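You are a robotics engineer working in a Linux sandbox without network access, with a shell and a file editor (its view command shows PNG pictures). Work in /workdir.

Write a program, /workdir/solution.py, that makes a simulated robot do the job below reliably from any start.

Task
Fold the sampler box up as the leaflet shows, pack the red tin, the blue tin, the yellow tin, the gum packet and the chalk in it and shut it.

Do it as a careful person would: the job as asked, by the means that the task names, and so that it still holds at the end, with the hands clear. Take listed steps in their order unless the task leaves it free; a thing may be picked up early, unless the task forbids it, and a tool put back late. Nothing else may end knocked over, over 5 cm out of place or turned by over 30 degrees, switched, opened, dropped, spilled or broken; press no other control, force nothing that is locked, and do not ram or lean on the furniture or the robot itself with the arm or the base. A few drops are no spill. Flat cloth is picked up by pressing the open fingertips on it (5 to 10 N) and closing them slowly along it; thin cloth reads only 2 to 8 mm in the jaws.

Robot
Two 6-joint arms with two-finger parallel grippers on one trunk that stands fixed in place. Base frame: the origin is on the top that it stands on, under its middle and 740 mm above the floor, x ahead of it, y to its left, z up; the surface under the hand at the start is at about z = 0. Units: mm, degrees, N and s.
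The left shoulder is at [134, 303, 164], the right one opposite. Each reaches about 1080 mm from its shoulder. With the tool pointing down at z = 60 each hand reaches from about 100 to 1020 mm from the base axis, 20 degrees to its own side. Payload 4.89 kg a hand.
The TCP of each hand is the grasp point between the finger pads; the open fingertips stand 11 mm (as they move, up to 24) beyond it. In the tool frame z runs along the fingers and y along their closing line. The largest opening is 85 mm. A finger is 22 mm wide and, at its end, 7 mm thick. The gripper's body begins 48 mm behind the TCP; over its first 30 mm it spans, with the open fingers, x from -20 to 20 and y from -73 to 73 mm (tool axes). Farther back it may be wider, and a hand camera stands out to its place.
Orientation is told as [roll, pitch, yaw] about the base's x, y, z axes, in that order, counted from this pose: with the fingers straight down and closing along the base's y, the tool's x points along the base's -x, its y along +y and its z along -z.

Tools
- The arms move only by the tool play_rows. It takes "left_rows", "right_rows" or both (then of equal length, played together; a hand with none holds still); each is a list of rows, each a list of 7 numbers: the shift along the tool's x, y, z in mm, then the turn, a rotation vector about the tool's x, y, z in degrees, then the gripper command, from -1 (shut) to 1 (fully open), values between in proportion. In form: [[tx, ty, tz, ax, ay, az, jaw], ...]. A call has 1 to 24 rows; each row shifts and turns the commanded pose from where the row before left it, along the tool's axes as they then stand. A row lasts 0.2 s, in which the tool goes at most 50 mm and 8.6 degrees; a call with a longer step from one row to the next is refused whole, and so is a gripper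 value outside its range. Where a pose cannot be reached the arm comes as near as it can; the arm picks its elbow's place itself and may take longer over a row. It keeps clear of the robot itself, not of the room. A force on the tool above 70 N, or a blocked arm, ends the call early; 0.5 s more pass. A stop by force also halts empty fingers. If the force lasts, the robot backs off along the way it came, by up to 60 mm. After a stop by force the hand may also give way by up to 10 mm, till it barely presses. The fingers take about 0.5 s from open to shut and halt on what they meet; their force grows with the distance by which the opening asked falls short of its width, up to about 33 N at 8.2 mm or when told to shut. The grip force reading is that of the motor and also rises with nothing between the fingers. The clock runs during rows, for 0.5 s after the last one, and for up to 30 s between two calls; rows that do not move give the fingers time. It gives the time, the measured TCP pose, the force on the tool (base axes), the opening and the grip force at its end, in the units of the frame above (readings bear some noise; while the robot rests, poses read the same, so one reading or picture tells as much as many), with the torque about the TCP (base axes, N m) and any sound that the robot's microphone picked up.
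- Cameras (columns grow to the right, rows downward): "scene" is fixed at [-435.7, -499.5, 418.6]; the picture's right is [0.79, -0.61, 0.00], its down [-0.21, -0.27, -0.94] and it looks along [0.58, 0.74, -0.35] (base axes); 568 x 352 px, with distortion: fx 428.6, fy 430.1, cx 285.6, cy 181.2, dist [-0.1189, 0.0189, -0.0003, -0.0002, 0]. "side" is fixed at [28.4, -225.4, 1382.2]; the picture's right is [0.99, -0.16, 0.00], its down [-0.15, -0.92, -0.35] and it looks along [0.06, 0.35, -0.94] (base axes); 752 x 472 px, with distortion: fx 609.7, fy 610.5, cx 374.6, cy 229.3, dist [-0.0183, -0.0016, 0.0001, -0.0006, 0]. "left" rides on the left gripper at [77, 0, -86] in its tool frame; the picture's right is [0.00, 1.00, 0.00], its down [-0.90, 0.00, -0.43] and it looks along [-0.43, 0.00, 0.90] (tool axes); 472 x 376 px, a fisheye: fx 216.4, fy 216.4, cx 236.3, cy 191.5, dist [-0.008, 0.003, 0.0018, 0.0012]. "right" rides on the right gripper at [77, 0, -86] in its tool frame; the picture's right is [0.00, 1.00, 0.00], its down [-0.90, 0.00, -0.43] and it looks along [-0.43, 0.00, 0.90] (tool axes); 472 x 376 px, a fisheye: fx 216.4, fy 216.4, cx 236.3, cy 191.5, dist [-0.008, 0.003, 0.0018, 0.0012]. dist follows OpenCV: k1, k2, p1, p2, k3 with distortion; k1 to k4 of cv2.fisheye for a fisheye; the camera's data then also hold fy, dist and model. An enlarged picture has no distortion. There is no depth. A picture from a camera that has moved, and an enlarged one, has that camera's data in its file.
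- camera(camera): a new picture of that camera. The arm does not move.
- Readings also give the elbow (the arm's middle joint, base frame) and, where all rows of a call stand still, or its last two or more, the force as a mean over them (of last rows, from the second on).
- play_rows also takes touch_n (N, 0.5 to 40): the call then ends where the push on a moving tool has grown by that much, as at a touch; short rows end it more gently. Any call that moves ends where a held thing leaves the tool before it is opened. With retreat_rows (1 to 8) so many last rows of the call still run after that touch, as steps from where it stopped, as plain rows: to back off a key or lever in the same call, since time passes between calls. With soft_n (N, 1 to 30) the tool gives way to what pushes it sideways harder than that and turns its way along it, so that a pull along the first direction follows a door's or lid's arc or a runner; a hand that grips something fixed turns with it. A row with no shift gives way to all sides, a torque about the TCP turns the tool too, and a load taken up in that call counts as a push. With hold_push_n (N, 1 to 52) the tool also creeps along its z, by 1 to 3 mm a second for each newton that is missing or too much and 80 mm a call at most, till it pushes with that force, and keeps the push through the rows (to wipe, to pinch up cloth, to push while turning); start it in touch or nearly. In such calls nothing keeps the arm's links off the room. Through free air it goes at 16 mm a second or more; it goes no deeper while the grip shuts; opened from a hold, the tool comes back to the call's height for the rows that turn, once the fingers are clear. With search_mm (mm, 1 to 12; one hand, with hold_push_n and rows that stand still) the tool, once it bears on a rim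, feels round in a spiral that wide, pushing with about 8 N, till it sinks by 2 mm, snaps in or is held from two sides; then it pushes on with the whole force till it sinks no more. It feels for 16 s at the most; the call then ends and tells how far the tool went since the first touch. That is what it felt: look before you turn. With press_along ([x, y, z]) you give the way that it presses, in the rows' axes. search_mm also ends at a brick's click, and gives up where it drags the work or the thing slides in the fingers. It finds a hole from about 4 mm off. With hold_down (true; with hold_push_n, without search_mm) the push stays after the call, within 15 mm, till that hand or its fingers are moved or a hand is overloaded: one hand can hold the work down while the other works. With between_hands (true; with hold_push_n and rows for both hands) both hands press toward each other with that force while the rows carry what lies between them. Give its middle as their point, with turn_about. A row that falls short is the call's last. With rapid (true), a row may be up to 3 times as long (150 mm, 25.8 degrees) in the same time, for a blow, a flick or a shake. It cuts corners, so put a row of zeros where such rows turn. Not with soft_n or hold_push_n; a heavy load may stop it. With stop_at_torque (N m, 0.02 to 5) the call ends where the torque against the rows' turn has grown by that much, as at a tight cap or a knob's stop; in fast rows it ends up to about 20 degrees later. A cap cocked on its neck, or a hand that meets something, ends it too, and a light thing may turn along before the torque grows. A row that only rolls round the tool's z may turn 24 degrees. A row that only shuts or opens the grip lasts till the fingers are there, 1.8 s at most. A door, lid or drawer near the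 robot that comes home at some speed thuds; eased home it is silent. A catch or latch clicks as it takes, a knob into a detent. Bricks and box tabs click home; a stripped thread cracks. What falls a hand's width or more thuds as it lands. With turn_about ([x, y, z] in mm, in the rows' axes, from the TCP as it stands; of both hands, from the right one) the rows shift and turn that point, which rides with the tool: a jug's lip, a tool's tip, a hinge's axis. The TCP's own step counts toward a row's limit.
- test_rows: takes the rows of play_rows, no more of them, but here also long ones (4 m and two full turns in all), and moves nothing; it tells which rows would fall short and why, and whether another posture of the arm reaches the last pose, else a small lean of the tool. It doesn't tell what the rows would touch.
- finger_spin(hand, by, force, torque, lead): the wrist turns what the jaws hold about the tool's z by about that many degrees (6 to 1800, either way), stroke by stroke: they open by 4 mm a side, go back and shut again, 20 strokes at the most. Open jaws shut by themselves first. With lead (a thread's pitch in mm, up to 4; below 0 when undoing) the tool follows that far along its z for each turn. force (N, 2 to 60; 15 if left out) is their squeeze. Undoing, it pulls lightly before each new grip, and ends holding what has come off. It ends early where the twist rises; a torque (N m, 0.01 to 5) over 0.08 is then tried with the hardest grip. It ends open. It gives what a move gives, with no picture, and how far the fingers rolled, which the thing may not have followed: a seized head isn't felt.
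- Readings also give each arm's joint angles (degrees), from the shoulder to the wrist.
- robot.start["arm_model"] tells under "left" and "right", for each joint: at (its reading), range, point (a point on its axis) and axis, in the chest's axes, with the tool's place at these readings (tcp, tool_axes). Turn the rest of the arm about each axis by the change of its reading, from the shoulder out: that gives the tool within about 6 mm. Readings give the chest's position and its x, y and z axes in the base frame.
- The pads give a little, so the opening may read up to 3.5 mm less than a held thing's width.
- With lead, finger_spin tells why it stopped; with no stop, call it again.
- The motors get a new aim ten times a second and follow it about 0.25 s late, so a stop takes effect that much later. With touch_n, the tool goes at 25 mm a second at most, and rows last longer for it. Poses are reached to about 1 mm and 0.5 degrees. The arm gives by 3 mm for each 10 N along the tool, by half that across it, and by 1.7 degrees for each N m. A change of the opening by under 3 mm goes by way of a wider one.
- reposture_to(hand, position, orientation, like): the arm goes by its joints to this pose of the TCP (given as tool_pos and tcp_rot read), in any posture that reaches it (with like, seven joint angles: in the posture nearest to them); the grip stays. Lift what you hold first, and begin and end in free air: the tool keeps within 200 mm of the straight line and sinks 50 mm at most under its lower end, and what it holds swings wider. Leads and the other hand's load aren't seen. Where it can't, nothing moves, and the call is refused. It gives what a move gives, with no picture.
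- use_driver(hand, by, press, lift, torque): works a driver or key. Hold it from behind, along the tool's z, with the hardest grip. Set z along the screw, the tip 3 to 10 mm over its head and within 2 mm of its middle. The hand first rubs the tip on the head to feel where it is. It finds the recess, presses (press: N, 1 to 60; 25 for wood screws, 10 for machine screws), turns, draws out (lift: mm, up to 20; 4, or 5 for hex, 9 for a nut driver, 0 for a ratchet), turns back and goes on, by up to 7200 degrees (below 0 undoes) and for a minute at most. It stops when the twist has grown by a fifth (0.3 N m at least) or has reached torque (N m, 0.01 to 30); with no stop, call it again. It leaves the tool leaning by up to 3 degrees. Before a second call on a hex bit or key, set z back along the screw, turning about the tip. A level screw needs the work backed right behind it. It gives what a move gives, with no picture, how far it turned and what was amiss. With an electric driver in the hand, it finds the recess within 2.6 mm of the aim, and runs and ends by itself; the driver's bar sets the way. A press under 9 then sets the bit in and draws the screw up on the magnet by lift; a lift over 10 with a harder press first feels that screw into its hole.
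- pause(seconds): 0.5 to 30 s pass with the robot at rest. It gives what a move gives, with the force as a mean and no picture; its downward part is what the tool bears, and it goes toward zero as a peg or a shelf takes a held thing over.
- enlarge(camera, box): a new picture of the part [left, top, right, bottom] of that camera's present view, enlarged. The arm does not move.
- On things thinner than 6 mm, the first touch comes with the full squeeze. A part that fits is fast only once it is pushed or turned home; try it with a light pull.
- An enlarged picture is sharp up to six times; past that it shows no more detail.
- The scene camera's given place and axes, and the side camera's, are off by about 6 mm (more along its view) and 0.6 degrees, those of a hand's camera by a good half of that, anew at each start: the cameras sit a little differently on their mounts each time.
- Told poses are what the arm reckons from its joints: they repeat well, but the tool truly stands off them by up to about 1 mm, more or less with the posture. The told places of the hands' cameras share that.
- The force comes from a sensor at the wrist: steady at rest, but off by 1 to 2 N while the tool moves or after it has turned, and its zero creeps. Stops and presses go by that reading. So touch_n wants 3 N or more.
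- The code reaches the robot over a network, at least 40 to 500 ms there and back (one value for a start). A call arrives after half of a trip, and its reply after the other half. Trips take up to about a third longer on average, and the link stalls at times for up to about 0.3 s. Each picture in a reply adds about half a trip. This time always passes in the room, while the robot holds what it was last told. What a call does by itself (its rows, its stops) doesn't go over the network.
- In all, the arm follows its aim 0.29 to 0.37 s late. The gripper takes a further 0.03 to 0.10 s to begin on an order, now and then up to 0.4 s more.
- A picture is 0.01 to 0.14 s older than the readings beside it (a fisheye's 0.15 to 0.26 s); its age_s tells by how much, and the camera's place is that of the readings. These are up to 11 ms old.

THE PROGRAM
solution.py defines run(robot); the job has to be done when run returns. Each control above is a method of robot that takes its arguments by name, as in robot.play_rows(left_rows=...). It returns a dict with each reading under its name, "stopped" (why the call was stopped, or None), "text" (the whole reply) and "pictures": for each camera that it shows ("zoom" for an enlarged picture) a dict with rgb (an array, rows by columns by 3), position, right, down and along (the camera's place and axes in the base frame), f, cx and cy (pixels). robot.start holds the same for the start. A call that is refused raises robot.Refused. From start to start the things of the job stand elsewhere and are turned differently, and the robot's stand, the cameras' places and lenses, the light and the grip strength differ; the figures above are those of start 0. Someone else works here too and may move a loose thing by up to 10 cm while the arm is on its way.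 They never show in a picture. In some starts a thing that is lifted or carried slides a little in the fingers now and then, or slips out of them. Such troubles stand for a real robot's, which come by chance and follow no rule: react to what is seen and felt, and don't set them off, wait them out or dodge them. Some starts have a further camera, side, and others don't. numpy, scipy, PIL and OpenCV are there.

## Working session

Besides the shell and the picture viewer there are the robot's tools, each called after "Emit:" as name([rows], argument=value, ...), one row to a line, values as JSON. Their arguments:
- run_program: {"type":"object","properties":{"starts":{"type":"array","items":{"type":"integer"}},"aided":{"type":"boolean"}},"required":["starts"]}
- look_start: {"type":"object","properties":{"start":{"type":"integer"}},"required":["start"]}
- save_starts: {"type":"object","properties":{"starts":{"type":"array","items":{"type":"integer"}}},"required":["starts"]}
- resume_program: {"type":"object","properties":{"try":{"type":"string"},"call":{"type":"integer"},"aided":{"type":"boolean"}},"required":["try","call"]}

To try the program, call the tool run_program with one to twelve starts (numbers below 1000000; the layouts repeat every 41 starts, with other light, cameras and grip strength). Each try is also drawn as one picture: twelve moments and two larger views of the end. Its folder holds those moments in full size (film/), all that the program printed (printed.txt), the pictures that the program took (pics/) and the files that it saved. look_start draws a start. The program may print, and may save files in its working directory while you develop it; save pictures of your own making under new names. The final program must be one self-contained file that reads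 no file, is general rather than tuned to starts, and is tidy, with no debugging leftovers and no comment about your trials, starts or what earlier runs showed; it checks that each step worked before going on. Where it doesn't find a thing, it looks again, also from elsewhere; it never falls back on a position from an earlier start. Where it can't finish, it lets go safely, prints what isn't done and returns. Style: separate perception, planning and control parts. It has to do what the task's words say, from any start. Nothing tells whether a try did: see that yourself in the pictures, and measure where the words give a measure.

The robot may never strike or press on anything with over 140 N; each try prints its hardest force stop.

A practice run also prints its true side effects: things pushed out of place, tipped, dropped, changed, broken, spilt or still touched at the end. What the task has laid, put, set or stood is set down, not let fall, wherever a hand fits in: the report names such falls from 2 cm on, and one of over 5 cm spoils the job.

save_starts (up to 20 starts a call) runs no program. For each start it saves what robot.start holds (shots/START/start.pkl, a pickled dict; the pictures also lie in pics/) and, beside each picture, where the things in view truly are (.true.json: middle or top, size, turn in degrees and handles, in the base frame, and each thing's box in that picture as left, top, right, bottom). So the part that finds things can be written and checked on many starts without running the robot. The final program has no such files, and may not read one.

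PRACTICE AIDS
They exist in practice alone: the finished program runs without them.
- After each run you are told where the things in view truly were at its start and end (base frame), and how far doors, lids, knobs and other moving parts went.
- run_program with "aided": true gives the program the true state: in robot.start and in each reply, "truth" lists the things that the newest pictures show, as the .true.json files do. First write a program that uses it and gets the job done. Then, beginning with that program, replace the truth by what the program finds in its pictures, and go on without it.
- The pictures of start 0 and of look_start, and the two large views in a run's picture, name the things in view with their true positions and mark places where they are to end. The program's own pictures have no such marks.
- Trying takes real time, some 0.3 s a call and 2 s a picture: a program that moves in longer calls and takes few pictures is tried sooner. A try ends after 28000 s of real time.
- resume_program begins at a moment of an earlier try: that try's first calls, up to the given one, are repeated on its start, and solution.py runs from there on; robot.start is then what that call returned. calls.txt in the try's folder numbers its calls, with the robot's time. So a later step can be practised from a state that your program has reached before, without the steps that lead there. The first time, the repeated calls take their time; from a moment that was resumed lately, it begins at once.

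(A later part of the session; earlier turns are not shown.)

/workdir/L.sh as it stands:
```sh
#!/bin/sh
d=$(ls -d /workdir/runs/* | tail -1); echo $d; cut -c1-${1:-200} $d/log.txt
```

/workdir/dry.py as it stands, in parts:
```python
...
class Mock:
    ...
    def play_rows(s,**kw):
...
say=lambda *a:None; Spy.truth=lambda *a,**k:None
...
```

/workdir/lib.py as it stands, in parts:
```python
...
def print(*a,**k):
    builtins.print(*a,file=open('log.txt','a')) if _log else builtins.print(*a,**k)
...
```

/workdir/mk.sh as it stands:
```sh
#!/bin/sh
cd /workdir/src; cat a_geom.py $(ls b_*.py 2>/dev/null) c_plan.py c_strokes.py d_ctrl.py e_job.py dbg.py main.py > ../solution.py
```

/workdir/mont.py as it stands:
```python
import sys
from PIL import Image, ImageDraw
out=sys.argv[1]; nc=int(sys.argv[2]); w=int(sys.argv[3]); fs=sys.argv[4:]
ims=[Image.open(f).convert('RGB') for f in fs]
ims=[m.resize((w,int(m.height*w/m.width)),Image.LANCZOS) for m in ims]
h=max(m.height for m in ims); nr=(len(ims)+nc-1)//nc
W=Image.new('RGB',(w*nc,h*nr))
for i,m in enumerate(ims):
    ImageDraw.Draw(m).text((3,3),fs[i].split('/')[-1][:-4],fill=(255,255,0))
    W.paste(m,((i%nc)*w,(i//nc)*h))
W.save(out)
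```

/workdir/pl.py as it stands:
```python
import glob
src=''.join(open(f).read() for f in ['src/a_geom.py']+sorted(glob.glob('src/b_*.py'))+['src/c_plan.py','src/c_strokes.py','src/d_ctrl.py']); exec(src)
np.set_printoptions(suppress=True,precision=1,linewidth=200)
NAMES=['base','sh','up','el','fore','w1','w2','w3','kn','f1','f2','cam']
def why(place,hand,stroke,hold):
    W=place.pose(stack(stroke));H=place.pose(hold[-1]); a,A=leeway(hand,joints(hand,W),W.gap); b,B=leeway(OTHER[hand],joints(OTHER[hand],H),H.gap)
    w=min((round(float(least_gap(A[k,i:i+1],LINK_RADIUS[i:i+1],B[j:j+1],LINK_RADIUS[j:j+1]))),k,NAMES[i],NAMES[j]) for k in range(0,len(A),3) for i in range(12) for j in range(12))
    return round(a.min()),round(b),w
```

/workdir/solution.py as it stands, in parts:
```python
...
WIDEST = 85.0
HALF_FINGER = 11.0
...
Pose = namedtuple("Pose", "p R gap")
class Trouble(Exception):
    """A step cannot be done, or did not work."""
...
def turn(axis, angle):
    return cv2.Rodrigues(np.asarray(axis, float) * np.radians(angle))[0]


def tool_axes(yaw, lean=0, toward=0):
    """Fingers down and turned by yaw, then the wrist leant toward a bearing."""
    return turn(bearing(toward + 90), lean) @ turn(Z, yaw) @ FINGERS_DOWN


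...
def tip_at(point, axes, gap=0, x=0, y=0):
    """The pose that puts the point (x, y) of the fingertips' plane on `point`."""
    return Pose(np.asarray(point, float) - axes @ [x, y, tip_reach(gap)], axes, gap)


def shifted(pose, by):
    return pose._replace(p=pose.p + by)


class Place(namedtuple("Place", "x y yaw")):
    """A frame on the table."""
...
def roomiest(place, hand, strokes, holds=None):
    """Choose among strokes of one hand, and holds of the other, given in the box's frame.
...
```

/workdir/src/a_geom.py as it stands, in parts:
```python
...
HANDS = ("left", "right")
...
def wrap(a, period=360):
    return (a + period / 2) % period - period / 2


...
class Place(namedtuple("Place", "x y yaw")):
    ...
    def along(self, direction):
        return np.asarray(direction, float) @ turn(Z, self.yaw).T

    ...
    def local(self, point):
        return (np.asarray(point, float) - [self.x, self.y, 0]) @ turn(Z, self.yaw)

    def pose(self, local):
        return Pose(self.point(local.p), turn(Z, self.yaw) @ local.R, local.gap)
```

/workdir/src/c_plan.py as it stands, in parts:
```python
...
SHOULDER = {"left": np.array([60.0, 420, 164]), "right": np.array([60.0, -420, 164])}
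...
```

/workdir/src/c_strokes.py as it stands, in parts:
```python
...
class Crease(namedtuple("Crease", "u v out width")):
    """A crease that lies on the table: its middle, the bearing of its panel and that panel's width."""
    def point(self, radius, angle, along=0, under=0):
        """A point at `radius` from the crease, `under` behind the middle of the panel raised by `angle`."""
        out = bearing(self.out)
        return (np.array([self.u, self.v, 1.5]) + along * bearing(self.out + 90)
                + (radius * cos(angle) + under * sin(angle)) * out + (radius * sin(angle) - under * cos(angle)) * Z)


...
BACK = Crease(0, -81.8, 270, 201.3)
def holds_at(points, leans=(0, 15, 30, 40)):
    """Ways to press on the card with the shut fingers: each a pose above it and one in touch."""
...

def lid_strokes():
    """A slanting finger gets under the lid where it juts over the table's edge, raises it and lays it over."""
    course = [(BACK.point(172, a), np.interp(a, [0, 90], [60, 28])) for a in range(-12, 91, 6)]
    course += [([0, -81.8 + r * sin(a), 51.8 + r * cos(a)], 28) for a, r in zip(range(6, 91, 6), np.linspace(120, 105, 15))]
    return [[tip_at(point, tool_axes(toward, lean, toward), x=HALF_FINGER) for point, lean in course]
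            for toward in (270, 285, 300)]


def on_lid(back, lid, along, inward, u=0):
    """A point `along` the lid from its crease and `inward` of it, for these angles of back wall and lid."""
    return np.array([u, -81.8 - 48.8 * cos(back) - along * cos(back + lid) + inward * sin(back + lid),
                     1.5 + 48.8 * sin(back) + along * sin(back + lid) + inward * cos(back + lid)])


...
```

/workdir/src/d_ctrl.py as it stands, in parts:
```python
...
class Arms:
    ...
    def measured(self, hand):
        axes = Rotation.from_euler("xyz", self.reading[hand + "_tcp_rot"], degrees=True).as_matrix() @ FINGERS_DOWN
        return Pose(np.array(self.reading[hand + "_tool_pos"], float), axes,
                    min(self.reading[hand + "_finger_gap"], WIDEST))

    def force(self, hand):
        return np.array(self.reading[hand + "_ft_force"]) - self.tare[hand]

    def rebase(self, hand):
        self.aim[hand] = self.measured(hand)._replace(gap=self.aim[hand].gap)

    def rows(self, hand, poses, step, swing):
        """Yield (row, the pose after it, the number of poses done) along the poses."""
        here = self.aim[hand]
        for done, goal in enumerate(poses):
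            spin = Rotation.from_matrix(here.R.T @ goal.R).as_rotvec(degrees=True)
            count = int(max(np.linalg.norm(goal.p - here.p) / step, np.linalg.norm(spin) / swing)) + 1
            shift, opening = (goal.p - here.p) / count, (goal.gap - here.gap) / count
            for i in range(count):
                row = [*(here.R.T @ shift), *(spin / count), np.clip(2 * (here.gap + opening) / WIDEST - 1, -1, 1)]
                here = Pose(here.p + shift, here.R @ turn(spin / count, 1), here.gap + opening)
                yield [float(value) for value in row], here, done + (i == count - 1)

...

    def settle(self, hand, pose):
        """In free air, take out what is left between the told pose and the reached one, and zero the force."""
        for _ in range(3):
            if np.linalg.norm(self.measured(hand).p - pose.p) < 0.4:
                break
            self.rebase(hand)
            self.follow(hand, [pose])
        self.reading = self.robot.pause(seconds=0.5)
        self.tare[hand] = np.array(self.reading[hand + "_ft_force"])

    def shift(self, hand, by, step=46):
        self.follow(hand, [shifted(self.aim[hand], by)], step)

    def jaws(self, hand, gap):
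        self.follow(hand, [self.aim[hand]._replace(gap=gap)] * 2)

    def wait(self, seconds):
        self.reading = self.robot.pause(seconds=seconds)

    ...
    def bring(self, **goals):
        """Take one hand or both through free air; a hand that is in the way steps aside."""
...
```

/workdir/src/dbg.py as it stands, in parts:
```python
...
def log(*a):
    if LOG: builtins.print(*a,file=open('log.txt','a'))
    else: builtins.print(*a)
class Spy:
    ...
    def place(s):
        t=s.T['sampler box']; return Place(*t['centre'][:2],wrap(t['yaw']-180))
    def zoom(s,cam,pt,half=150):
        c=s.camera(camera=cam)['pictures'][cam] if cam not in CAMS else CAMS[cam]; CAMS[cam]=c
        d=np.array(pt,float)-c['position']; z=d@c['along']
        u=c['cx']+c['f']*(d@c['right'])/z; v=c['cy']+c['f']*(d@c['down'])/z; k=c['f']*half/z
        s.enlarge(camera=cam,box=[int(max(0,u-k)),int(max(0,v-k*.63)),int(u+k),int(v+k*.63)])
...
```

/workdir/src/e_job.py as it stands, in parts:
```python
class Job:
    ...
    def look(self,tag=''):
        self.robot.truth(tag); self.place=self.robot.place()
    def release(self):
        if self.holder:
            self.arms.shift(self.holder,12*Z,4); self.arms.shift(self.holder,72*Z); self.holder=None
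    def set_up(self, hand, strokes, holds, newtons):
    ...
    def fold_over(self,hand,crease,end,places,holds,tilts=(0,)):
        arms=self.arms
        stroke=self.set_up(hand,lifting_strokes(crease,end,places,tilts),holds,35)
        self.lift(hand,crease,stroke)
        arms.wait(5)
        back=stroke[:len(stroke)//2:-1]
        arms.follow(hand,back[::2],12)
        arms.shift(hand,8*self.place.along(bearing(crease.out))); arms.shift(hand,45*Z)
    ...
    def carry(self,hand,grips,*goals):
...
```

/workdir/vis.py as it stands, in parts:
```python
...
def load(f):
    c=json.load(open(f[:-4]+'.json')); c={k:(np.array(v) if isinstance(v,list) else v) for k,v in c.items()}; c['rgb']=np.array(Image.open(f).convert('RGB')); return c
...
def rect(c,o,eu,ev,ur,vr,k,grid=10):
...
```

View /workdir/start0/pics/000_scene.png

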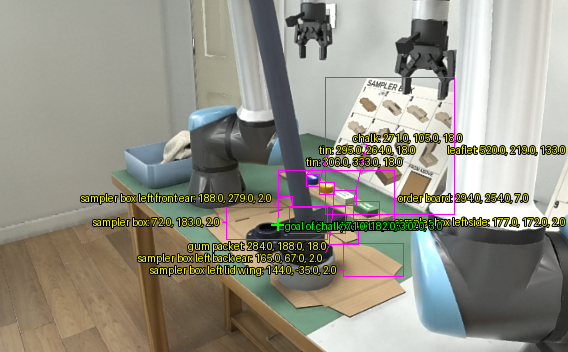

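```bash
cd /workdir && ls runs/ && ls runs/001*/pics runs/002*/pics 2>/dev/null | head -40; ls runs/026_start0/pics | tail -5; cat shots/0/pics/*side.true.json | head -120
```

```text
003_start4
004_start0
005_start0
006_start0
007_start0
008_start0
009_start0
010_start0
011_start0
012_start0
013_start0
014_start0
015_start0
016_start0
017_start0
018_start0
019_start0
020_start0
021_start0
022_start0
023_start0
024_start0
025_start0
026_start0
456_left.png
457_scene.json
457_scene.png
458_zoom.json
458_zoom.png
{"time_s": 0.0, "things": [{"name": "sampler box", "centre": [72.0, 183.0, 2.0], "size": [163.0, 163.0, 3.0], "yaw": 174.0, "tilt": 0, "foot_top_z": [0.0, 3.0], "box": [330, 240, 404, 311]}, {"name": "tin", "centre": [316.0, 402.0, 18.0], "size": [39.0, 39.0, 18.0], "yaw": -114.0, "tilt": 0, "foot_top_z": [9.0, 27.0], "box": [440, 164, 457, 181]}, {"name": "sampler box inside", "top": [71.0, 182.0, 3.0], "size": [136.0, 126.0], "yaw": 174.0}, {"name": "tin", "centre": [306.0, 333.0, 18.0], "size": [39.0, 39.0, 18.0], "yaw": -99.0, "tilt": 0, "foot_top_z": [9.0, 27.0], "box": [443, 190, 458, 207]}, {"name": "tin", "centre": [295.0, 264.0, 18.0], "size": [39.0, 39.0, 18.0], "yaw": -84.0, "tilt": 0, "foot_top_z": [9.0, 27.0], "box": [444, 217, 461, 234]}, {"name": "gum packet", "centre": [284.0, 188.0, 18.0], "size": [52.0, 32.0, 18.0], "yaw": -99.0, "tilt": 0, "foot_top_z": [9.0, 27.0], "box": [447, 244, 463, 268]}, {"name": "chalk", "centre": [271.0, 105.0, 18.0], "size": [52.0, 32.0, 18.0], "yaw": -99.0, "tilt": 0, "foot_top_z": [9.0, 27.0], "box": [449, 278, 465, 302]}, {"name": "leaflet", "centre": [520.0, 219.0, 133.0], "size": [420.0, 193.0, 265.0], "yaw": -99.0, "tilt": 0, "foot_top_z": [0.0, 265.0], "box": [499, 94, 623, 316]}, {"name": "order board", "centre":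 [294.0, 254.0, 7.0], "size": [400.0, 80.0, 14.0], "yaw": -99.0, "tilt": 0, "foot_top_z": [0.0, 14.0], "box": [431, 155, 476, 313]}, {"name": "sampler box left back ear", "centre": [165.0, 67.0, 2.0], "handles": [[153.0, 48.0, 2.0]], "moves": "turns", "axis": [-0.99, 0.11, 0.0], "pivot": [169.0, 94.0, 2.0], "now": 0.0, "shut_open": [90.0, 0.0], "box": [404, 303, 424, 328]}, {"name": "sampler box left side", "centre": [177.0, 172.0, 2.0], "moves": "turns", "axis": [-0.11, -0.99, 0.0], "pivot": [153.0, 174.0, 2.0], "now": 0.0, "shut_open": [90.0, 0.0], "box": [398, 239, 424, 305]}, {"name": "sampler box left lid wing", "centre": [144.0, -35.0, 2.0], "handles": [[156.0, -48.0, 2.0]], "moves": "turns", "axis": [-0.11, -0.99, 0.0], "pivot": [126.0, -30.0, 2.0], "now": 0.0, "shut_open": [90.0, 0.0], "box": [404, 330, 426, 393]}, {"name": "tube socket", "centre": [359.0, -230.0, 21.0], "size": [32.0, 32.0, 42.0], "yaw": -90.0, "tilt": 0, "foot_top_z": [0.0, 42.0]}, {"name": "yoke", "centre": [284.0, -222.0, 16.0], "size": [136.0, 48.0, 8.0], "yaw": -90.0, "tilt": 0, "foot_top_z": [12.0, 20.0], "box": [478, 402, 510, 471]}, {"name": "empty paint tube", "centre": [189.0, -198.0, 45.0], "size": [20.0, 20.0, 82.0], "yaw": -90.0, "tilt": 0, "foot_top_z": [4.0, 86.0], "box": [446, 426, 459, 437]}, {"name": "sampler box left front ear", "centre": [188.0, 279.0, 2.0], "handles": [[181.0, 302.0, 2.0]], "moves": "turns", "axis": [0.99, -0.11, 0.0], "pivot": [186.0, 250.0, 2.0], "now": -0.0, "shut_open": [90.0, 0.0], "box": [398, 217, 417, 241]}]}
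```

View /workdir/runs/026_start0/film.png

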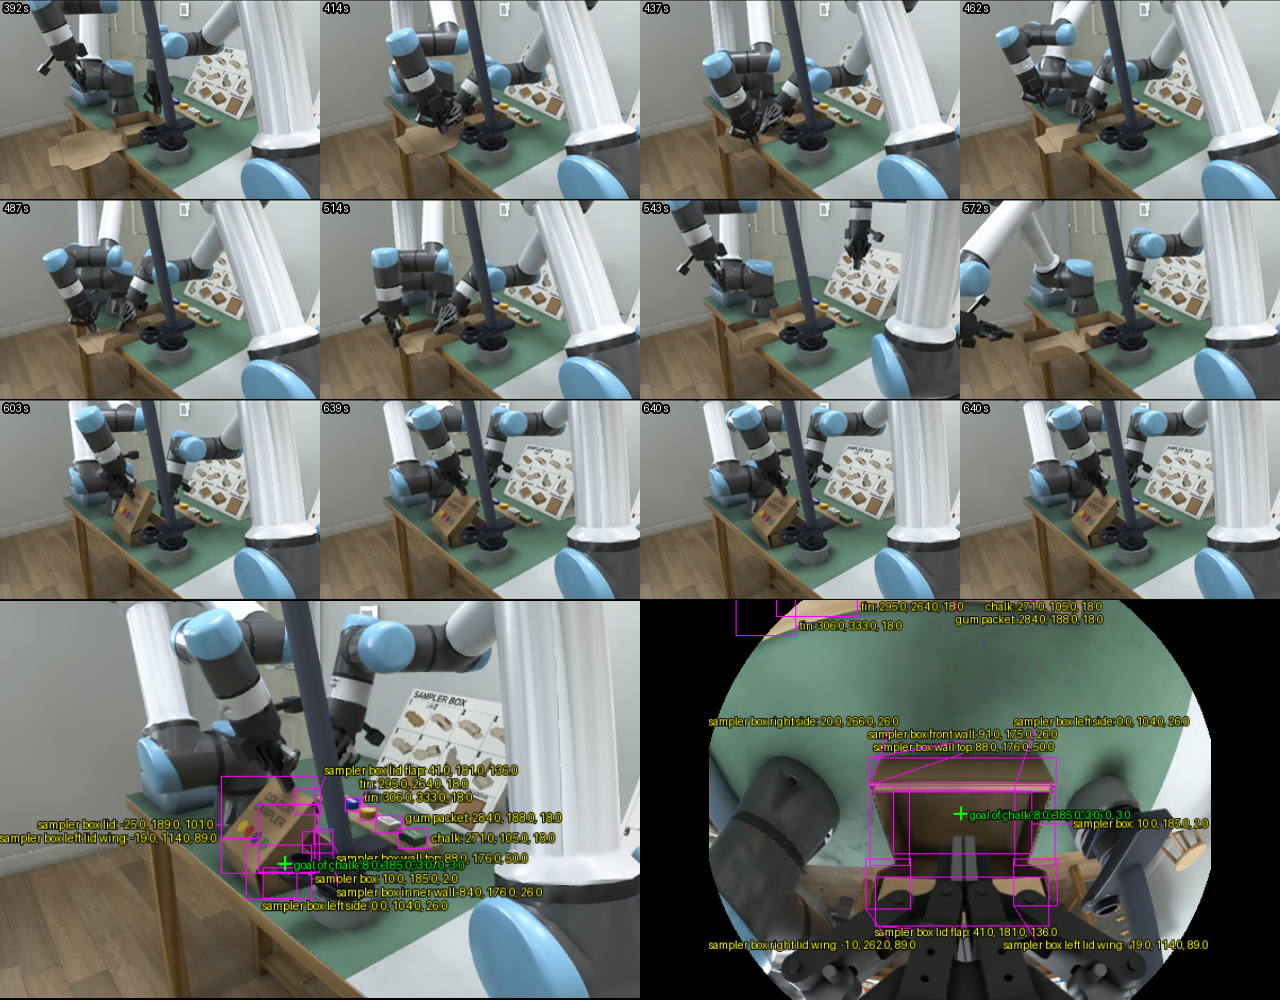

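```bash
cd /workdir && ls runs/003_start4/pics runs/004_start0/pics pics | grep png | head -40; cat runs/026_start0/printed.txt | head -30
```

```text
000_left.png
000_right.png
000_scene.png
000_side.png
002_zoom.png
003_zoom.png
004_zoom.png
005_zoom.png
006_zoom.png
007_zoom.png
008_scene.png
000_left.png
000_right.png
000_scene.png
000_side.png
006_right.png
007_side.png
021_side.png
023_side.png
```

```bash
cd /workdir && python3 mont.py m.png 3 500 runs/003_start4/pics/00[2-7]_zoom.png
```

```text
(no output)
```

View /workdir/m.png

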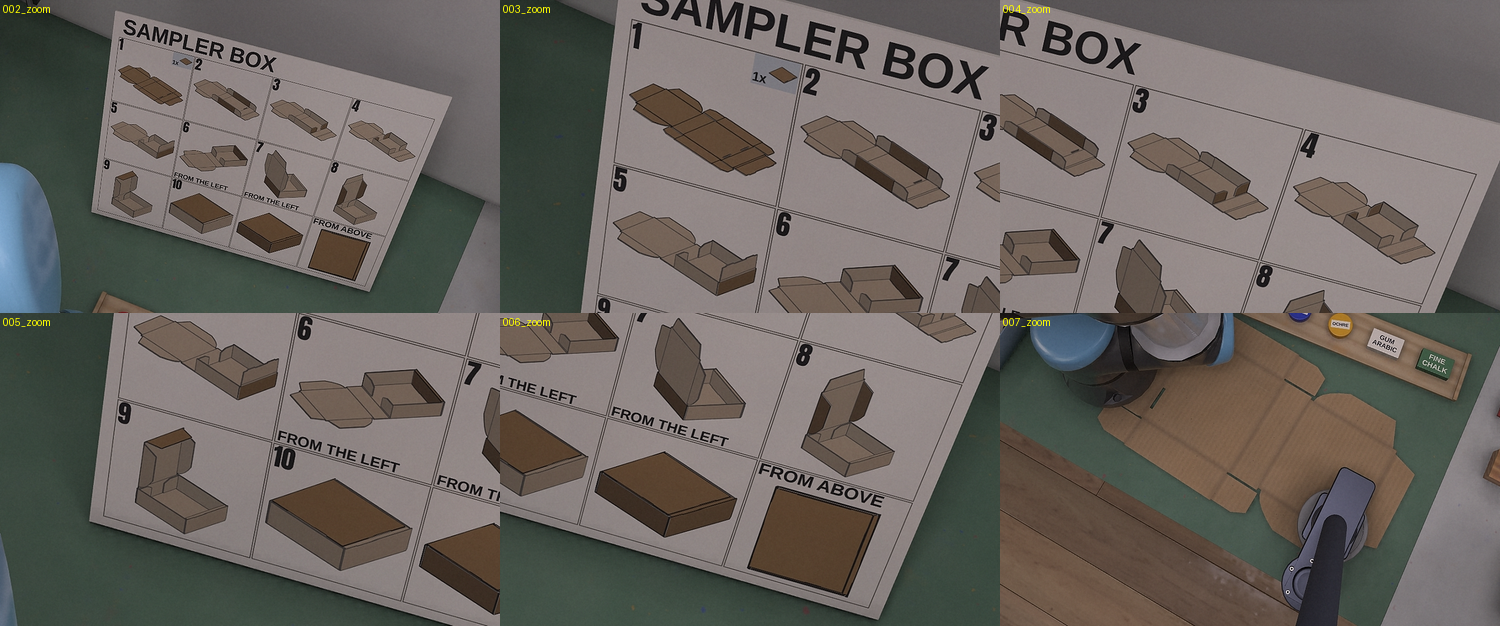

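```bash
cd /workdir && python3 - <<'E'
s=open('src/d_ctrl.py').read()
a=s.index('    def rows(self'); b=s.index('    def settle(')
s=s[:a]+'''    def rows(self, stations, step, swing):
        """Yield (a row for each hand, their poses after it, the number of stations passed)."""
        here = dict(self.aim)
        for done, goals in enumerate(stations):
            moves = {hand: np.r_[goal.p - here[hand].p,
                                 Rotation.from_matrix(here[hand].R.T @ goal.R).as_rotvec(degrees=True),
                                 goal.gap - here[hand].gap] for hand, goal in goals.items()}
            count = 1 + int(max(max(np.linalg.norm(m[:3]) / step, np.linalg.norm(m[3:6]) / swing) for m in moves.values()))
            for i in range(count):
                row = {}
                for hand, move in moves.items():
                    (p, axes, gap), part = here[hand], move / count
                    row[hand] = np.r_[axes.T @ part[:3], part[3:6], np.clip(2 * (gap + part[6]) / WIDEST - 1, -1, 1)].tolist()
                    here[hand] = Pose(p + part[:3], axes @ turn(part[3:6], 1), gap + part[6])
                yield row, dict(here), done + (i == count - 1)

    def together(self, courses, step=46, swing=8.4):
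        """Take the hands through their poses side by side, `step` mm and `swing` degrees a row at the most."""
        stations = [dict(zip(courses, poses)) for poses in zip(*courses.values())]
        while stations:
            rows, passed, done = zip(*itertools.islice(self.rows(stations, step, swing), 24))
            self.reading = self.robot.play_rows(**{hand + "_rows": [row[hand] for row in rows] for hand in courses})
            off = [max(np.linalg.norm(self.measured(hand).p - poses[hand].p) for hand in courses) for poses in passed]
            stopped = self.reading["stopped"] or (off[-1] > 25 and "the aim was not reached")
            if not stopped:
                self.aim, stations = passed[-1], stations[done[-1]:]
                continue
            for hand in courses:
                self.rebase(hand)
            if "left the tool" not in stopped:
                raise Trouble("a move was stopped: " + stopped)
            stations = stations[done[np.argmin(off)]:]

    def follow(self, hand, poses, step=46, swing=8.4):
        self.together({hand: poses}, step, swing)

'''+s[b:]
open('src/d_ctrl.py','w').write(s)
s=open('src/c_strokes.py').read()
a=s.index('def lid_strokes'); b=s.index('def on_lid')
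s=s[:a]+'''def raising_strokes():
    """A slanting finger gets under the lid where it juts over the table's edge, and raises it with the back wall."""
    strokes = []
    for last, toward in itertools.product((35, 45, 55), (270, 285, 300)):
        course = [(BACK.point(176, a), np.interp(a, [0, 90], [60, last])) for a in range(-9, 106, 6)]
        poses = [tip_at(point, tool_axes(toward, lean, toward), x=HALF_FINGER) for point, lean in course]
        strokes.append([shifted(poses[0], 130 * Z - 50 * Y), shifted(poses[0], -50 * Y)] + poses)
    return strokes


'''+s[b:]
open('src/c_strokes.py','w').write(s)
E
cat > t.py <<'E'
from pl import *
grips=[[shifted(g,55*Z),g] for g in [tip_at([u,78.8,22],tool_axes(y),34) for u in(0,30) for y in(180,0)]]
for P in[(110,222,-92),(100,215,-92),(90,205,-92)]:
    print(P,roomiest(Place(*P),'left',raising_strokes(),grips))
E
python3 t.py; cat runs/025_start0/solution.py | sed -n '/^def main/,$p'
```

```text
(110, 222, -92) (np.float64(35.0), np.int64(0), np.int64(0))
(100, 215, -92) (np.float64(35.0), np.int64(0), np.int64(0))
(90, 205, -92) (np.float64(35.0), np.int64(0), np.int64(0))
def main(robot):
    j=Job(robot); arms=j.arms; j.place=Place(4,191,-100); h='right'
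    for h in HANDS: arms.aim[h]=arms.aim[h]._replace(gap=0)
    grips=[tip_at([u,78.8,22],tool_axes(y),34) for u in(0,30) for y in(180,0)]
    j.carry('right',grips,(110,222,-92))
    for s in(1,-1):
        j.fold_over('left',Crease(77.4*s,-215,90-90*s,37.6),172,(0,-30,30),holds_at([(s*u,v) for u in (10,-20) for v in (-180,-160)]),(0,-20,20)); j.look('wing')
    j.fold_over('left',Crease(0,-283.1,-90,37.9),175,(0,),holds_at([(0,v) for v in (-195,-180)])); j.look('flap')
    j.release(); arms.bring(**STANDBY); j.look()
    robot.zoom('side',j.place.point([0,-100,0]),250)
```

```bash
cd /workdir && cat > t.py <<'E'
from pl import *
import json
for n in range(40):
    T={}
    for f in glob.glob(f'shots/{n}/pics/*.true.json'):
        for t in json.load(open(f))['things']: T[(t['name'],tuple(t.get('centre',())) if t['name']=='tin' else 0)]=t
    it=[np.array(t['centre']) for (k,_),t in T.items() if k in('tin','gum packet','chalk')]
    b=T.get(('order board',0)); l=T.get(('leaflet',0)); x=T.get(('sampler box',0))
    B=Place(*b['centre'][:2],wrap(b['yaw']+90,180))
    far=max(it,key=lambda p:p[1])
    print(n,len(it),'box',x and (x['centre'][:2],wrap(x['yaw']-180)),'board',tuple(map(int,B)),'leaf',B.local(l['centre'])[:2].round(),wrap(l['yaw']+90-B.yaw,180),'far',far[:2],int(np.hypot(*(far-SHOULDER['right'])[:2])),'minL',int(min(np.hypot(*(p-SHOULDER['left'])[:2]) for p in it)))
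E
python3 t.py
```

```text
0 5 box ([72.0, 183.0], -6.0) board (294, 254, -9) leaf [229.   1.] 0.0 far [316. 402.] 860 minL 256Traceback (most recent call last):
  File "/workdir/t.py", line 9, in <module>
    B=Place(*b['centre'][:2],wrap(b['yaw']+90,180))
             ~^^^^^^^^^^
TypeError: 'NoneType' object is not subscriptable
```

```bash
cd /workdir && sed -i 's/^    B=Place/    if not(b and l and it): print(n,"missing",len(it),max(it,key=lambda p:p[1]) if it else 0); continue\n    B=Place/' t.py && python3 t.py
```

```text
0 5 box ([72.0, 183.0], -6.0) board (294, 254, -9) leaf [229.   1.] 0.0 far [316. 402.] 860 minL 256
1 missing 5 [263. 457.  18.]
2 5 box ([71.0, 277.0], -1.0) board (307, 243, 7) leaf [200. -87.] -14.0 far [290. 392.] 843 minL 231
3 5 box ([65.0, 239.0], -35.0) board (339, 74, 0) leaf [212. 189.] -5.0 far [340. 224.] 702 minL 341
4 5 box ([83.0, 246.0], -4.0) board (277, 112, 5) leaf [267.  67.] 5.0 far [265. 261.] 711 minL 259
5 5 box ([97.0, 185.0], 6.0) board (310, 97, 2) leaf [242. 119.] -3.0 far [305. 247.] 710 minL 299
6 5 box ([90.0, 243.0], 7.0) board (277, 180, 1) leaf [242.  25.] 6.0 far [274. 330.] 779 minL 232
7 5 box ([146.0, 199.0], -6.0) board (347, 254, -5) leaf [254.   9.] -2.0 far [359. 404.] 876 minL 299
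8 missing 5 [324. 572.  18.]
9 5 box ([89.0, 221.0], 2.0) board (290, 237, 5) leaf [224.  -3.] 5.0 far [277. 387.] 835 minL 219
10 5 box ([88.0, 253.0], -5.0) board (278, 240, -10) leaf [266.  49.] 18.0 far [304. 388.] 844 minL 246
11 5 box ([130.0, 258.0], 8.0) board (352, 345, -9) leaf [261. -57.] 12.0 far [375. 493.] 965 minL 301
12 5 box ([96.0, 249.0], 0.0) board (278, 201, -1) leaf [212.  77.] 4.0 far [281. 351.] 802 minL 231
13 5 box ([95.0, 183.0], 2.0) board (284, 212, -3) leaf [247.  57.] -10.0 far [292. 362.] 815 minL 239
14 5 box ([53.0, 256.0], 2.0) board (281, 170, 5) leaf [252.  32.] -18.0 far [267. 319.] 767 minL 230
15 5 box ([82.0, 212.0], -8.0) board (267, 252, -1) leaf [269. -29.] -11.0 far [271. 402.] 848 minL 211
16 missing 5 [385. 497.  18.]
17 5 box ([74.0, 202.0], -9.0) board (290, 237, -11) leaf [223.  56.] 22.0 far [319. 384.] 844 minL 261
18 5 box ([58.0, 196.0], 8.0) board (307, 291, 10) leaf [217. -80.] -19.0 far [280. 439.] 886 minL 220
19 5 box ([55.0, 267.0], 1.0) board (277, 224, -10) leaf [191.  43.] 12.0 far [302. 372.] 828 minL 246
20 5 box ([70.0, 245.0], -25.0) board (314, 227, -6) leaf [210.  16.] 13.0 far [330. 376.] 840 minL 273
21 5 box ([140.0, 183.0], -33.0) board (361, 245, 9) leaf [207. -49.] -11.0 far [338. 393.] 859 minL 279
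22 5 box ([54.0, 263.0], -13.0) board (314, 232, -2) leaf [219.  15.] 5.0 far [320. 382.] 843 minL 262
23 5 box ([88.0, 206.0], -6.0) board (277, 226, 6) leaf [225. -18.] -9.0 far [262. 375.] 820 minL 206
24 5 box ([77.0, 257.0], -12.0) board (279, 293, 0) leaf [199.  -3.] 7.0 far [279. 443.] 890 minL 220
25 5 box ([84.0, 238.0], -2.0) board (279, 242, -5) leaf [222.  42.] 2.0 far [292. 391.] 843 minL 233
26 missing 5 [333. 570.  18.]
27 5 box ([93.0, 216.0], -14.0) board (312, 258, 5) leaf [192. -62.] -8.0 far [301. 408.] 862 minL 241
28 missing 5 [295. 479.  18.]
29 5 box ([119.0, 235.0], -18.0) board (330, 272, -5) leaf [232.  -4.] -6.0 far [343. 422.] 888 minL 283
30 missing 5 [343. 461.  18.]
31 5 box ([55.0, 252.0], 4.0) board (277, 266, 2) leaf [203. -73.] 2.0 far [272. 416.] 862 minL 212
32 5 box ([79.0, 253.0], -13.0) board (286, 147, -12) leaf [232.  84.] 19.0 far [318. 294.] 759 minL 287
33 5 box ([62.0, 257.0], -18.0) board (288, 225, 5) leaf [241. -59.] -10.0 far [275. 375.] 823 minL 219
34 5 box ([91.0, 249.0], -17.0) board (315, 266, 3) leaf [205. -48.] -11.0 far [307. 416.] 871 minL 247
35 5 box ([64.0, 254.0], -14.0) board (270, 123, 2) leaf [222. 139.] 10.0 far [264. 273.] 722 minL 251
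36 missing 5 [314. 489.  18.]
37 5 box ([19.0, 185.0], 6.0) board (255, 88, -10) leaf [199. 219.] -1.0 far [280. 235.] 690 minL 287
38 5 box ([55.0, 200.0], -36.0) board (291, 297, 0) leaf [168. -28.] 0.0 far [291. 447.] 897 minL 232
39 5 box ([51.0, 222.0], -16.0) board (310, 326, 10) leaf [ 179. -170.] -8.0 far [285. 474.] 921 minL 231
```

```bash
cd /workdir && cat > t.py <<'E'
from pl import *
import json
for n in (1,8,16,26,28,30,36):
    T={}
    for f in glob.glob(f'shots/{n}/pics/*.true.json'):
        for t in json.load(open(f))['things']: T[(t['name'],tuple(t.get('centre',())) if t['name']=='tin' else 0)]=t
    print(n,[f.split('_')[-1][:-10] for f in glob.glob(f'shots/{n}/pics/*.true.json')],[(k[:9],tuple(map(int,t['centre'][:2])),t.get('yaw') and int(t['yaw'])) for (k,_),t in T.items() if k in('tin','gum packet','chalk','sampler box','leaflet','order board')])
E
python3 t.py; python3 mont.py m.png 3 520 shots/8/pics/*_side.png shots/8/pics/*_left.png shots/8/pics/*_right.png shots/26/pics/*_scene.png shots/26/pics/*_left.png shots/26/pics/*_right.png
```

```text
1 ['side', 'scene', 'right', 'left'] [('sampler b', (95, 220), -172), ('tin', (295, 159), 81), ('tin', (288, 228), 96), ('tin', (280, 298), 111), ('gum packe', (272, 375), 96), ('chalk', (263, 457), 96), ('leaflet', (489, 220), -95)]
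8 ['side', 'scene', 'right', 'left'] [('sampler b', (66, 191), 169), ('tin', (324, 572), -112), ('tin', (315, 503), -97), ('tin', (306, 433), -82), ('gum packe', (296, 357), -97), ('chalk', (285, 275), -97), ('leaflet', (547, 239), -99)]
16 ['side', 'scene', 'right', 'left'] [('sampler b', (104, 255), 175), ('tin', (385, 497), -113), ('tin', (376, 427), -98), ('tin', (366, 358), -83), ('gum packe', (356, 281), -98), ('chalk', (345, 199), -98), ('leaflet', (558, 267), -87)]
26 ['side', 'scene', 'right', 'left'] [('sampler b', (57, 201), 153), ('tin', (333, 570), -107), ('tin', (330, 500), -92), ('tin', (327, 430), -77), ('gum packe', (324, 353), -92), ('chalk', (321, 270), -92), ('leaflet', (520, 229), -98)]
28 ['side', 'scene', 'right', 'left'] [('sampler b', (52, 188), -152), ('tin', (295, 479), -111), ('tin', (288, 409), -96), ('tin', (280, 340), -81), ('gum packe', (272, 263), -96), ('chalk', (264, 181), -96), ('leaflet', (490, 211), -92)]
30 ['side', 'scene', 'right', 'left'] [('sampler b', (104, 264), 167), ('tin', (343, 461), -113), ('tin', (334, 391), -98), ('tin', (325, 322), -83), ('gum packe', (315, 246), -98), ('chalk', (304, 163), -98), ('leaflet', (564, 255), -94)]
36 ['side', 'scene', 'right', 'left'] [('sampler b', (53, 226), -161), ('tin', (279, 191), 68), ('tin', (287, 261), 83), ('tin', (295, 330), 98), ('gum packe', (304, 407), 83), ('chalk', (314, 489), 83), ('leaflet', (524, 234), -85)]
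```

View /workdir/m.png

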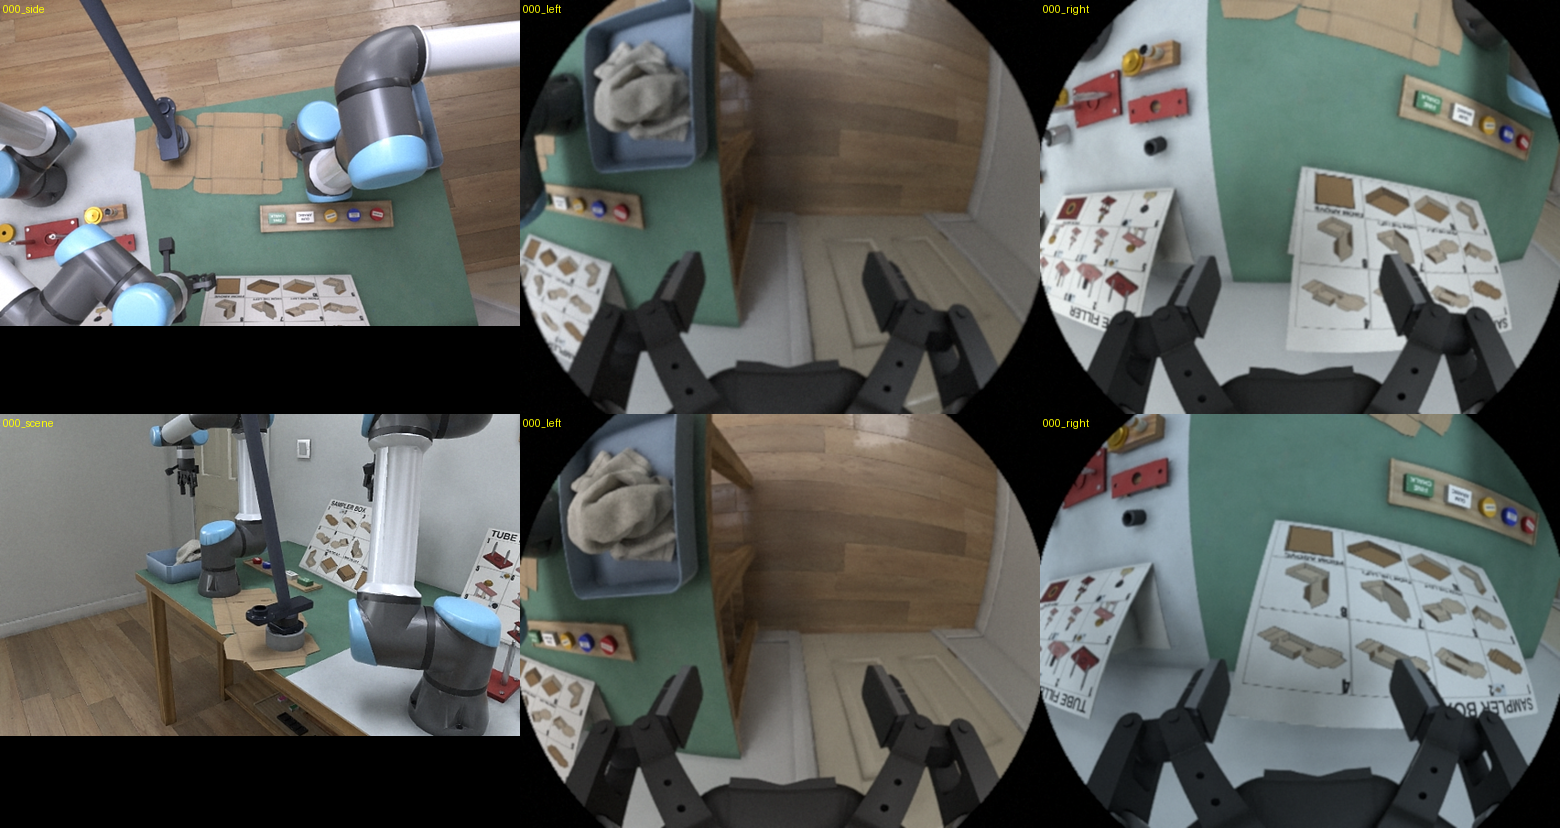

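```bash
cd /workdir
cat > src/main.py <<'E'
def main(robot):
    j=Job(robot); arms=j.arms; j.place=Place(4,191,-100); h='right'
    for h in HANDS: arms.aim[h]=arms.aim[h]._replace(gap=0)
    grips=[tip_at([u,78.8,22],tool_axes(y),34) for u in(0,30) for y in(180,0)]
    j.carry('right',grips,(110,222,-92))
    for s in(1,-1):
        j.fold_over('left',Crease(77.4*s,-215,90-90*s,37.6),105,(0,-30,30),holds_at([(s*u,v) for u in (10,-20) for v in (-180,-160)]),(0,-20,20)); j.look('wing')
    j.fold_over('left',Crease(0,-283.1,-90,37.9),165,(0,),holds_at([(0,v) for v in (-195,-180)])); j.look('flap')
    h='left'
    st=j.set_up(h,raising_strokes(),holds_at([(0,20)],(15,22)),20)
    arms.follow(h,st[1:3]); arms.follow(h,st[3:],14); say(arms,h,j.place); j.look('raised'); arms.wait(5)
    arms.follow(h,st[:10:-1],20); arms.shift(h,j.place.along([0,-40,40])); j.release(); j.look('let go')
    arms.bring(left=tip_at([-250,230,200],tool_axes(0,20,180)))
    h='right'
    for (x,y,w),(u,v) in zip(((316,402,39),(306,333,39),(295,264,39),(284,188,32),(271,105,32)),((-44,22),(0,22),(44,22),(-30,-38),(30,-38))):
        g=tip_at([x,y,15],tool_axes(81),w+4); o=g._replace(gap=w+20)
        arms.bring(right=shifted(o,75*Z)); arms.follow(h,[o]); arms.settle(h,o); arms.jaws(h,0); arms.shift(h,75*Z); arms.wait(1); log(arms.force(h)*100,arms.measured(h).gap)
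        d=j.place.pose(tip_at([u,v,9.5],tool_axes(180),w+4))._replace(gap=0)
        arms.follow(h,[shifted(d,80*Z),shifted(d,10*Z)]); arms.follow(h,[d],4); say(arms,h,j.place); arms.jaws(h,w+8); arms.shift(h,80*Z)
    j.look()
    robot.zoom('side',j.place.point([0,-50,0]),200)
E
./mk.sh; python3 dry.py 0
```

```text
carry room 35.0 0
room 35 13 310
room 35 10 220
room 35 0 166
room 35 0 5
TIGHT 74 (-2, 'right')
[0. 0. 0.] 0.0
TIGHT 82 (7, 'right')
[0. 0. 0.] 0.0
[0. 0. 0.] 0.0
[0. 0. 0.] 0.0
[0. 0. 0.] 0.0
calls 112 rows 537 cpu 1.7366042137145996
```

Emit:
resume_program(try="024_start0", call=239, aided=true)

```text
start 0: the program ran to its end; ended at 663 s after 166 calls; force stops 0; side effects: none; picture: runs/027_start0/film.png
truly, at the start (base frame, mm): sampler box middle [72.0, 183.0, 2.0], turned 174.0 degrees; tin middle [316.0, 402.0, 18.0], turned -114.0 degrees; sampler box inside top [71.0, 182.0, 3.0], turned 174.0 degrees; tin middle [306.0, 333.0, 18.0], turned -99.0 degrees; tin middle [295.0, 264.0, 18.0], turned -84.0 degrees; gum packet middle [284.0, 188.0, 18.0], turned -99.0 degrees; chalk middle [271.0, 105.0, 18.0], turned -99.0 degrees; leaflet middle [520.0, 219.0, 133.0], turned -99.0 degrees; order board middle [294.0, 254.0, 7.0], turned -99.0 degrees; sampler box left back ear middle [165.0, 67.0, 2.0], turned to 0.0 degrees (shut 90.0, open 0.0); sampler box left side middle [177.0, 172.0, 2.0], turned to 0.0 degrees (shut 90.0, open 0.0); sampler box left lid wing middle [144.0, -35.0, 2.0], turned to 0.0 degrees (shut 90.0, open 0.0); tube socket middle [359.0, -230.0, 21.0], turned -90.0 degrees; yoke middle [284.0, -222.0, 16.0], turned -90.0 degrees; empty paint tube middle [189.0, -198.0, 45.0],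 turned -90.0 degrees; sampler box left front ear middle [188.0, 279.0, 2.0], turned to -0.0 degrees (shut 90.0, open 0.0)
truly, at the end (base frame, mm): sampler box middle [114.0, 227.0, 2.0], turned 88.0 degrees; tin middle [137.0, 271.0, 12.0], turned -107.0 degrees; sampler box inside top [112.0, 227.0, 3.0], turned 88.0 degrees; tin middle [136.0, 227.0, 12.0], turned -92.0 degrees; tin middle [134.0, 182.0, 12.0], turned -77.0 degrees; gum packet middle [77.0, 258.0, 12.0], turned -92.0 degrees; chalk middle [75.0, 199.0, 12.0], turned -92.0 degrees; sampler box left back ear middle [34.0, 174.0, 26.0], turned to 89.7 degrees (shut 90.0, open 0.0); sampler box left side middle [111.0, 145.0, 26.0], turned to 89.2 degrees (shut 90.0, open 0.0); sampler box back wall middle [15.0, 230.0, 18.0], turned to 43.0 degrees (shut 90.0, open 0.0); sampler box right back ear middle [36.0, 284.0, 26.0], turned to 86.4 degrees (shut 90.0, open 0.0); sampler box lid middle [-51.0, 232.0, 94.0], turned to 7.6 degrees (shut 90.0, open 0.0); sampler box left lid wing middle [-45.0, 143.0, 105.0], turned to 50.7 degrees (shut 90.0, open 0.0); sampler box wall top middle [192.0, 224.0, 50.0], turned to 89.5 degrees (shut 90.0, open 0.0); sampler box inner wall middle [189.0, 224.0, 26.0], turned to 89.7 degrees (shut 90.0, open 0.0); sampler box right side middle [117.0, 308.0, 26.0], turned to 89.2 degrees (shut 90.0, open 0.0)
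truly, parts that move: sampler box left back ear turns from 90 (shut) to 0 (open) degrees: 0 at the start, 0 to 89.7 on the way, 89.7 at the end; sampler box left side turns from 90 (shut) to 0 (open) degrees: 0 at the start, 0 to 89.3 on the way, 89.2 at the end; sampler box left lid wing turns from 90 (shut) to 0 (open) degrees: 0 at the start, 0 to 89.4 on the way, 50.7 at the end; sampler box left front ear turns from 90 (shut) to 0 (open) degrees: -0 at the start, -0 to 89.6 on the way, 89.6 at the end; sampler box wall top turns from 90 (shut) to 0 (open) degrees: 90.9 at the start, 89.5 to 90.9 on the way, 89.5 at the end; sampler box inner wall turns from 90 (shut) to 0 (open) degrees: 88.3 at the start, 88.3 to 89.9 on the way, 89.7 at the end; sampler box front wall turns from 90 (shut) to 0 (open) degrees: 89.4 at the start, 89.4 to 89.9 on the way, 89.4 at the end; sampler box right side turns from 90 (shut) to 0 (open) degrees: 89.3 at the start, 89.2 to 89.3 on the way, 89.2 at the end
```

```bash
cd /workdir && ./L.sh 220; tail -3 runs/027*/calls.txt
```

```text
/workdir/runs/027_start0
carry room 35.0 0
   5 grip r tip [-0.  78.7 21. ] err [ 0.  -0.1  0.1] F [-0.3  0.2  0.2] gap 9.6
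room 35 13 310
   18 hold r tip [   8.6 -169.3    9.3] err [ 0.1 -0.8 10.1] F [ 8.6 -2.3 31.6] gap 0.0
   23 bite l tip [ 125.  -214.7   -0.7] err [2.7 0.5 0.4] F [ 7.7 -1.5  0.4] gap 0.0
   24 up l tip [ 117.9 -215.3   18. ] err [ 3.3 -0.1  0.9] F [11.9 -0.7 -0.6] gap 0.0
   25 end l tip [  84.7 -214.7   27.8] err [1.7 0.4 0.3] F [4.2 0.4 2.1] gap 0.0
T 31 wing =([111.0, 223.0, 2.0], -93.0, 0) iw=89.6 lbe=88.9 llw=50.8 ls=89.3 rbe=85.6 rs=89.3
room 35 10 220
   41 hold r tip [ -12.3 -188.9    7.9] err [-0.5  0.6 13.2] F [ 9.9 -2.  31.2] gap 0.0
   48 bite l tip [-125.4 -244.8   -0.6] err [-3.1  0.3  0.4] F [-13.3  -2.3   1.3] gap 0.0
   49 up l tip [-120.  -245.1   17.7] err [-5.3 -0.   0.5] F [-20.5  -3.7   3.4] gap 0.0
   50 end l tip [ -84.5 -244.8   28.4] err [-1.4  0.2  0.8] F [-5.3  1.2  1.6] gap 0.0
T 56 wing =([112.0, 223.0, 2.0], -92.0, 0) iw=89.6 lbe=88.9 llw=50.8 ls=89.2 rbe=85.6 rlw=52.9 rs=89.2
room 35 0 166
   66 hold r tip [  -2.  -188.3    9.4] err [-0.5  0.3 12.9] F [ 8.6 -3.3 31.8] gap 0.0
   73 bite l tip [   0.8 -332.2   -0. ] err [ 0.7 -3.9  1. ] F [ -0.5 -13.2   1. ] gap 0.0
   74 up l tip [   0.5 -325.8   19.9] err [ 0.4 -5.3  2.3] F [ -1.3 -16.9   4.3] gap 0.0
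   75 end l tip [   0.7 -269.3   11.4] err [ 0.6 -0.8  1.5] F [-0.1  0.3  4.6] gap 0.0
T 81 flap =([115.0, 227.0, 2.0], -92.0, 0) iw=89.7 lbe=88.8 llw=50.8 ls=89.2 lf=93.5 rbe=85.5 rlw=52.9 rs=89.2
room 35 0 5
   95 hold r tip [-8.1 13.1  5.5] err [ 0.  -0.1  7.7] F [ 6.3 -2.  19.1] gap 0.0
   98  l tip [ -1.4 -46.8 165.7] err [-1.2 -1.4  0.6] F [-0.6 -9.9 -6.7] gap 0.0
T 100 raised =([114.0, 226.0, 2.0], -92.0, 0) bw=90.5 fw=89.4 iw=89.7 lfe=89.6 ls=89.2 lid=20.3 lf=90.0 rs=89.2 wt=89.5
T 107 let go =([114.0, 227.0, 2.0], -92.0, 0) fw=89.4 iw=89.7 lfe=89.6 ls=89.2 lid=7.6 lf=92.9 rbe=86.4 rs=89.2 wt=89.5
[-50.  30. -10.] 38.7
   118  r tip [-44.4  21.4   8.8] err [-0.4 -0.5 -0.1] F [ 1.  -0.4 -0.6] gap 38.7
[ 20.  30. -60.] 38.7
   129  r tip [-0.5 21.7  8.5] err [-0.5 -0.3 -0.4] F [0.6 0.2 0.6] gap 38.7
[  90. -100. -110.] 38.7
   140  r tip [44.5 22.1  8.9] err [0.4 0.1 0. ] F [0.5 0.4 0.2] gap 38.7
[-10. -50. -20.] 32.1
   150  r tip [-30.  -37.7   9.1] err [-0.   0.3  0. ] F [ 0.5 -0.3  0.7] gap 32.1
[ -10.   40. -110.] 32.1
   160  r tip [ 29.9 -37.8   9.3] err [-0.1  0.1  0.2] F [-0.5 -0.  -0.3] gap 32.1
T 164  =([114.0, 227.0, 2.0], -92.0, 0) bw=43.0 iw=89.7 lbe=89.7 llw=50.7 ls=89.2 lid=7.6 rbe=86.4 rs=89.2 wt=89.5
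403 662.4 s camera
404 662.7 s camera
405 663.0 s enlarge
```

```bash
cd /workdir && cat > t.py <<'E'
from pl import *
from vis import *
c=load('runs/003_start4/pics/007_zoom.png'); print({k:v for k,v in c.items() if k!='rgb'},c['rgb'].shape)
P=Place(83,246,-4)
im=rect(c,P.point([0,0,3]),P.along(X),P.along(Y),(-160,160),(-340,200),2.6)
Image.fromarray(im).transpose(Image.TRANSPOSE).save('m.png')
E
python3 t.py; grep -l . runs/*/pics/*zoom.json | head -40
```

```text
{'position': array([ -35.4,   49.8, 1052.2]), 'right': array([ 0.5, -0.9,  0. ]), 'down': array([-0.8, -0.4, -0.3]), 'along': array([ 0.3,  0.2, -0.9]), 'f': 1010.8, 'cx': 433.9, 'cy': -48.5, 'age_s': 0.103} (472, 752, 3)
runs/003_start4/pics/002_zoom.json
runs/003_start4/pics/003_zoom.json
runs/003_start4/pics/004_zoom.json
runs/003_start4/pics/005_zoom.json
runs/003_start4/pics/006_zoom.json
runs/003_start4/pics/007_zoom.json
runs/005_start0/pics/015_zoom.json
runs/005_start0/pics/016_zoom.json
runs/006_start0/pics/005_zoom.json
runs/006_start0/pics/008_zoom.json
runs/006_start0/pics/009_zoom.json
runs/006_start0/pics/010_zoom.json
runs/006_start0/pics/011_zoom.json
runs/006_start0/pics/013_zoom.json
runs/006_start0/pics/014_zoom.json
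runs/006_start0/pics/015_zoom.json
runs/006_start0/pics/016_zoom.json
runs/006_start0/pics/017_zoom.json
runs/006_start0/pics/018_zoom.json
runs/006_start0/pics/019_zoom.json
runs/006_start0/pics/020_zoom.json
runs/006_start0/pics/021_zoom.json
runs/006_start0/pics/028_zoom.json
runs/006_start0/pics/029_zoom.json
runs/006_start0/pics/032_zoom.json
runs/006_start0/pics/033_zoom.json
runs/006_start0/pics/037_zoom.json
runs/006_start0/pics/038_zoom.json
runs/008_start0/pics/035_zoom.json
runs/010_start0/pics/013_zoom.json
runs/010_start0/pics/033_zoom.json
runs/010_start0/pics/052_zoom.json
runs/010_start0/pics/072_zoom.json
runs/020_start0/pics/207_zoom.json
runs/021_start0/pics/097_zoom.json
runs/021_start0/pics/100_zoom.json
runs/021_start0/pics/102_zoom.json
runs/021_start0/pics/105_zoom.json
runs/021_start0/pics/108_zoom.json
runs/021_start0/pics/111_zoom.json
```

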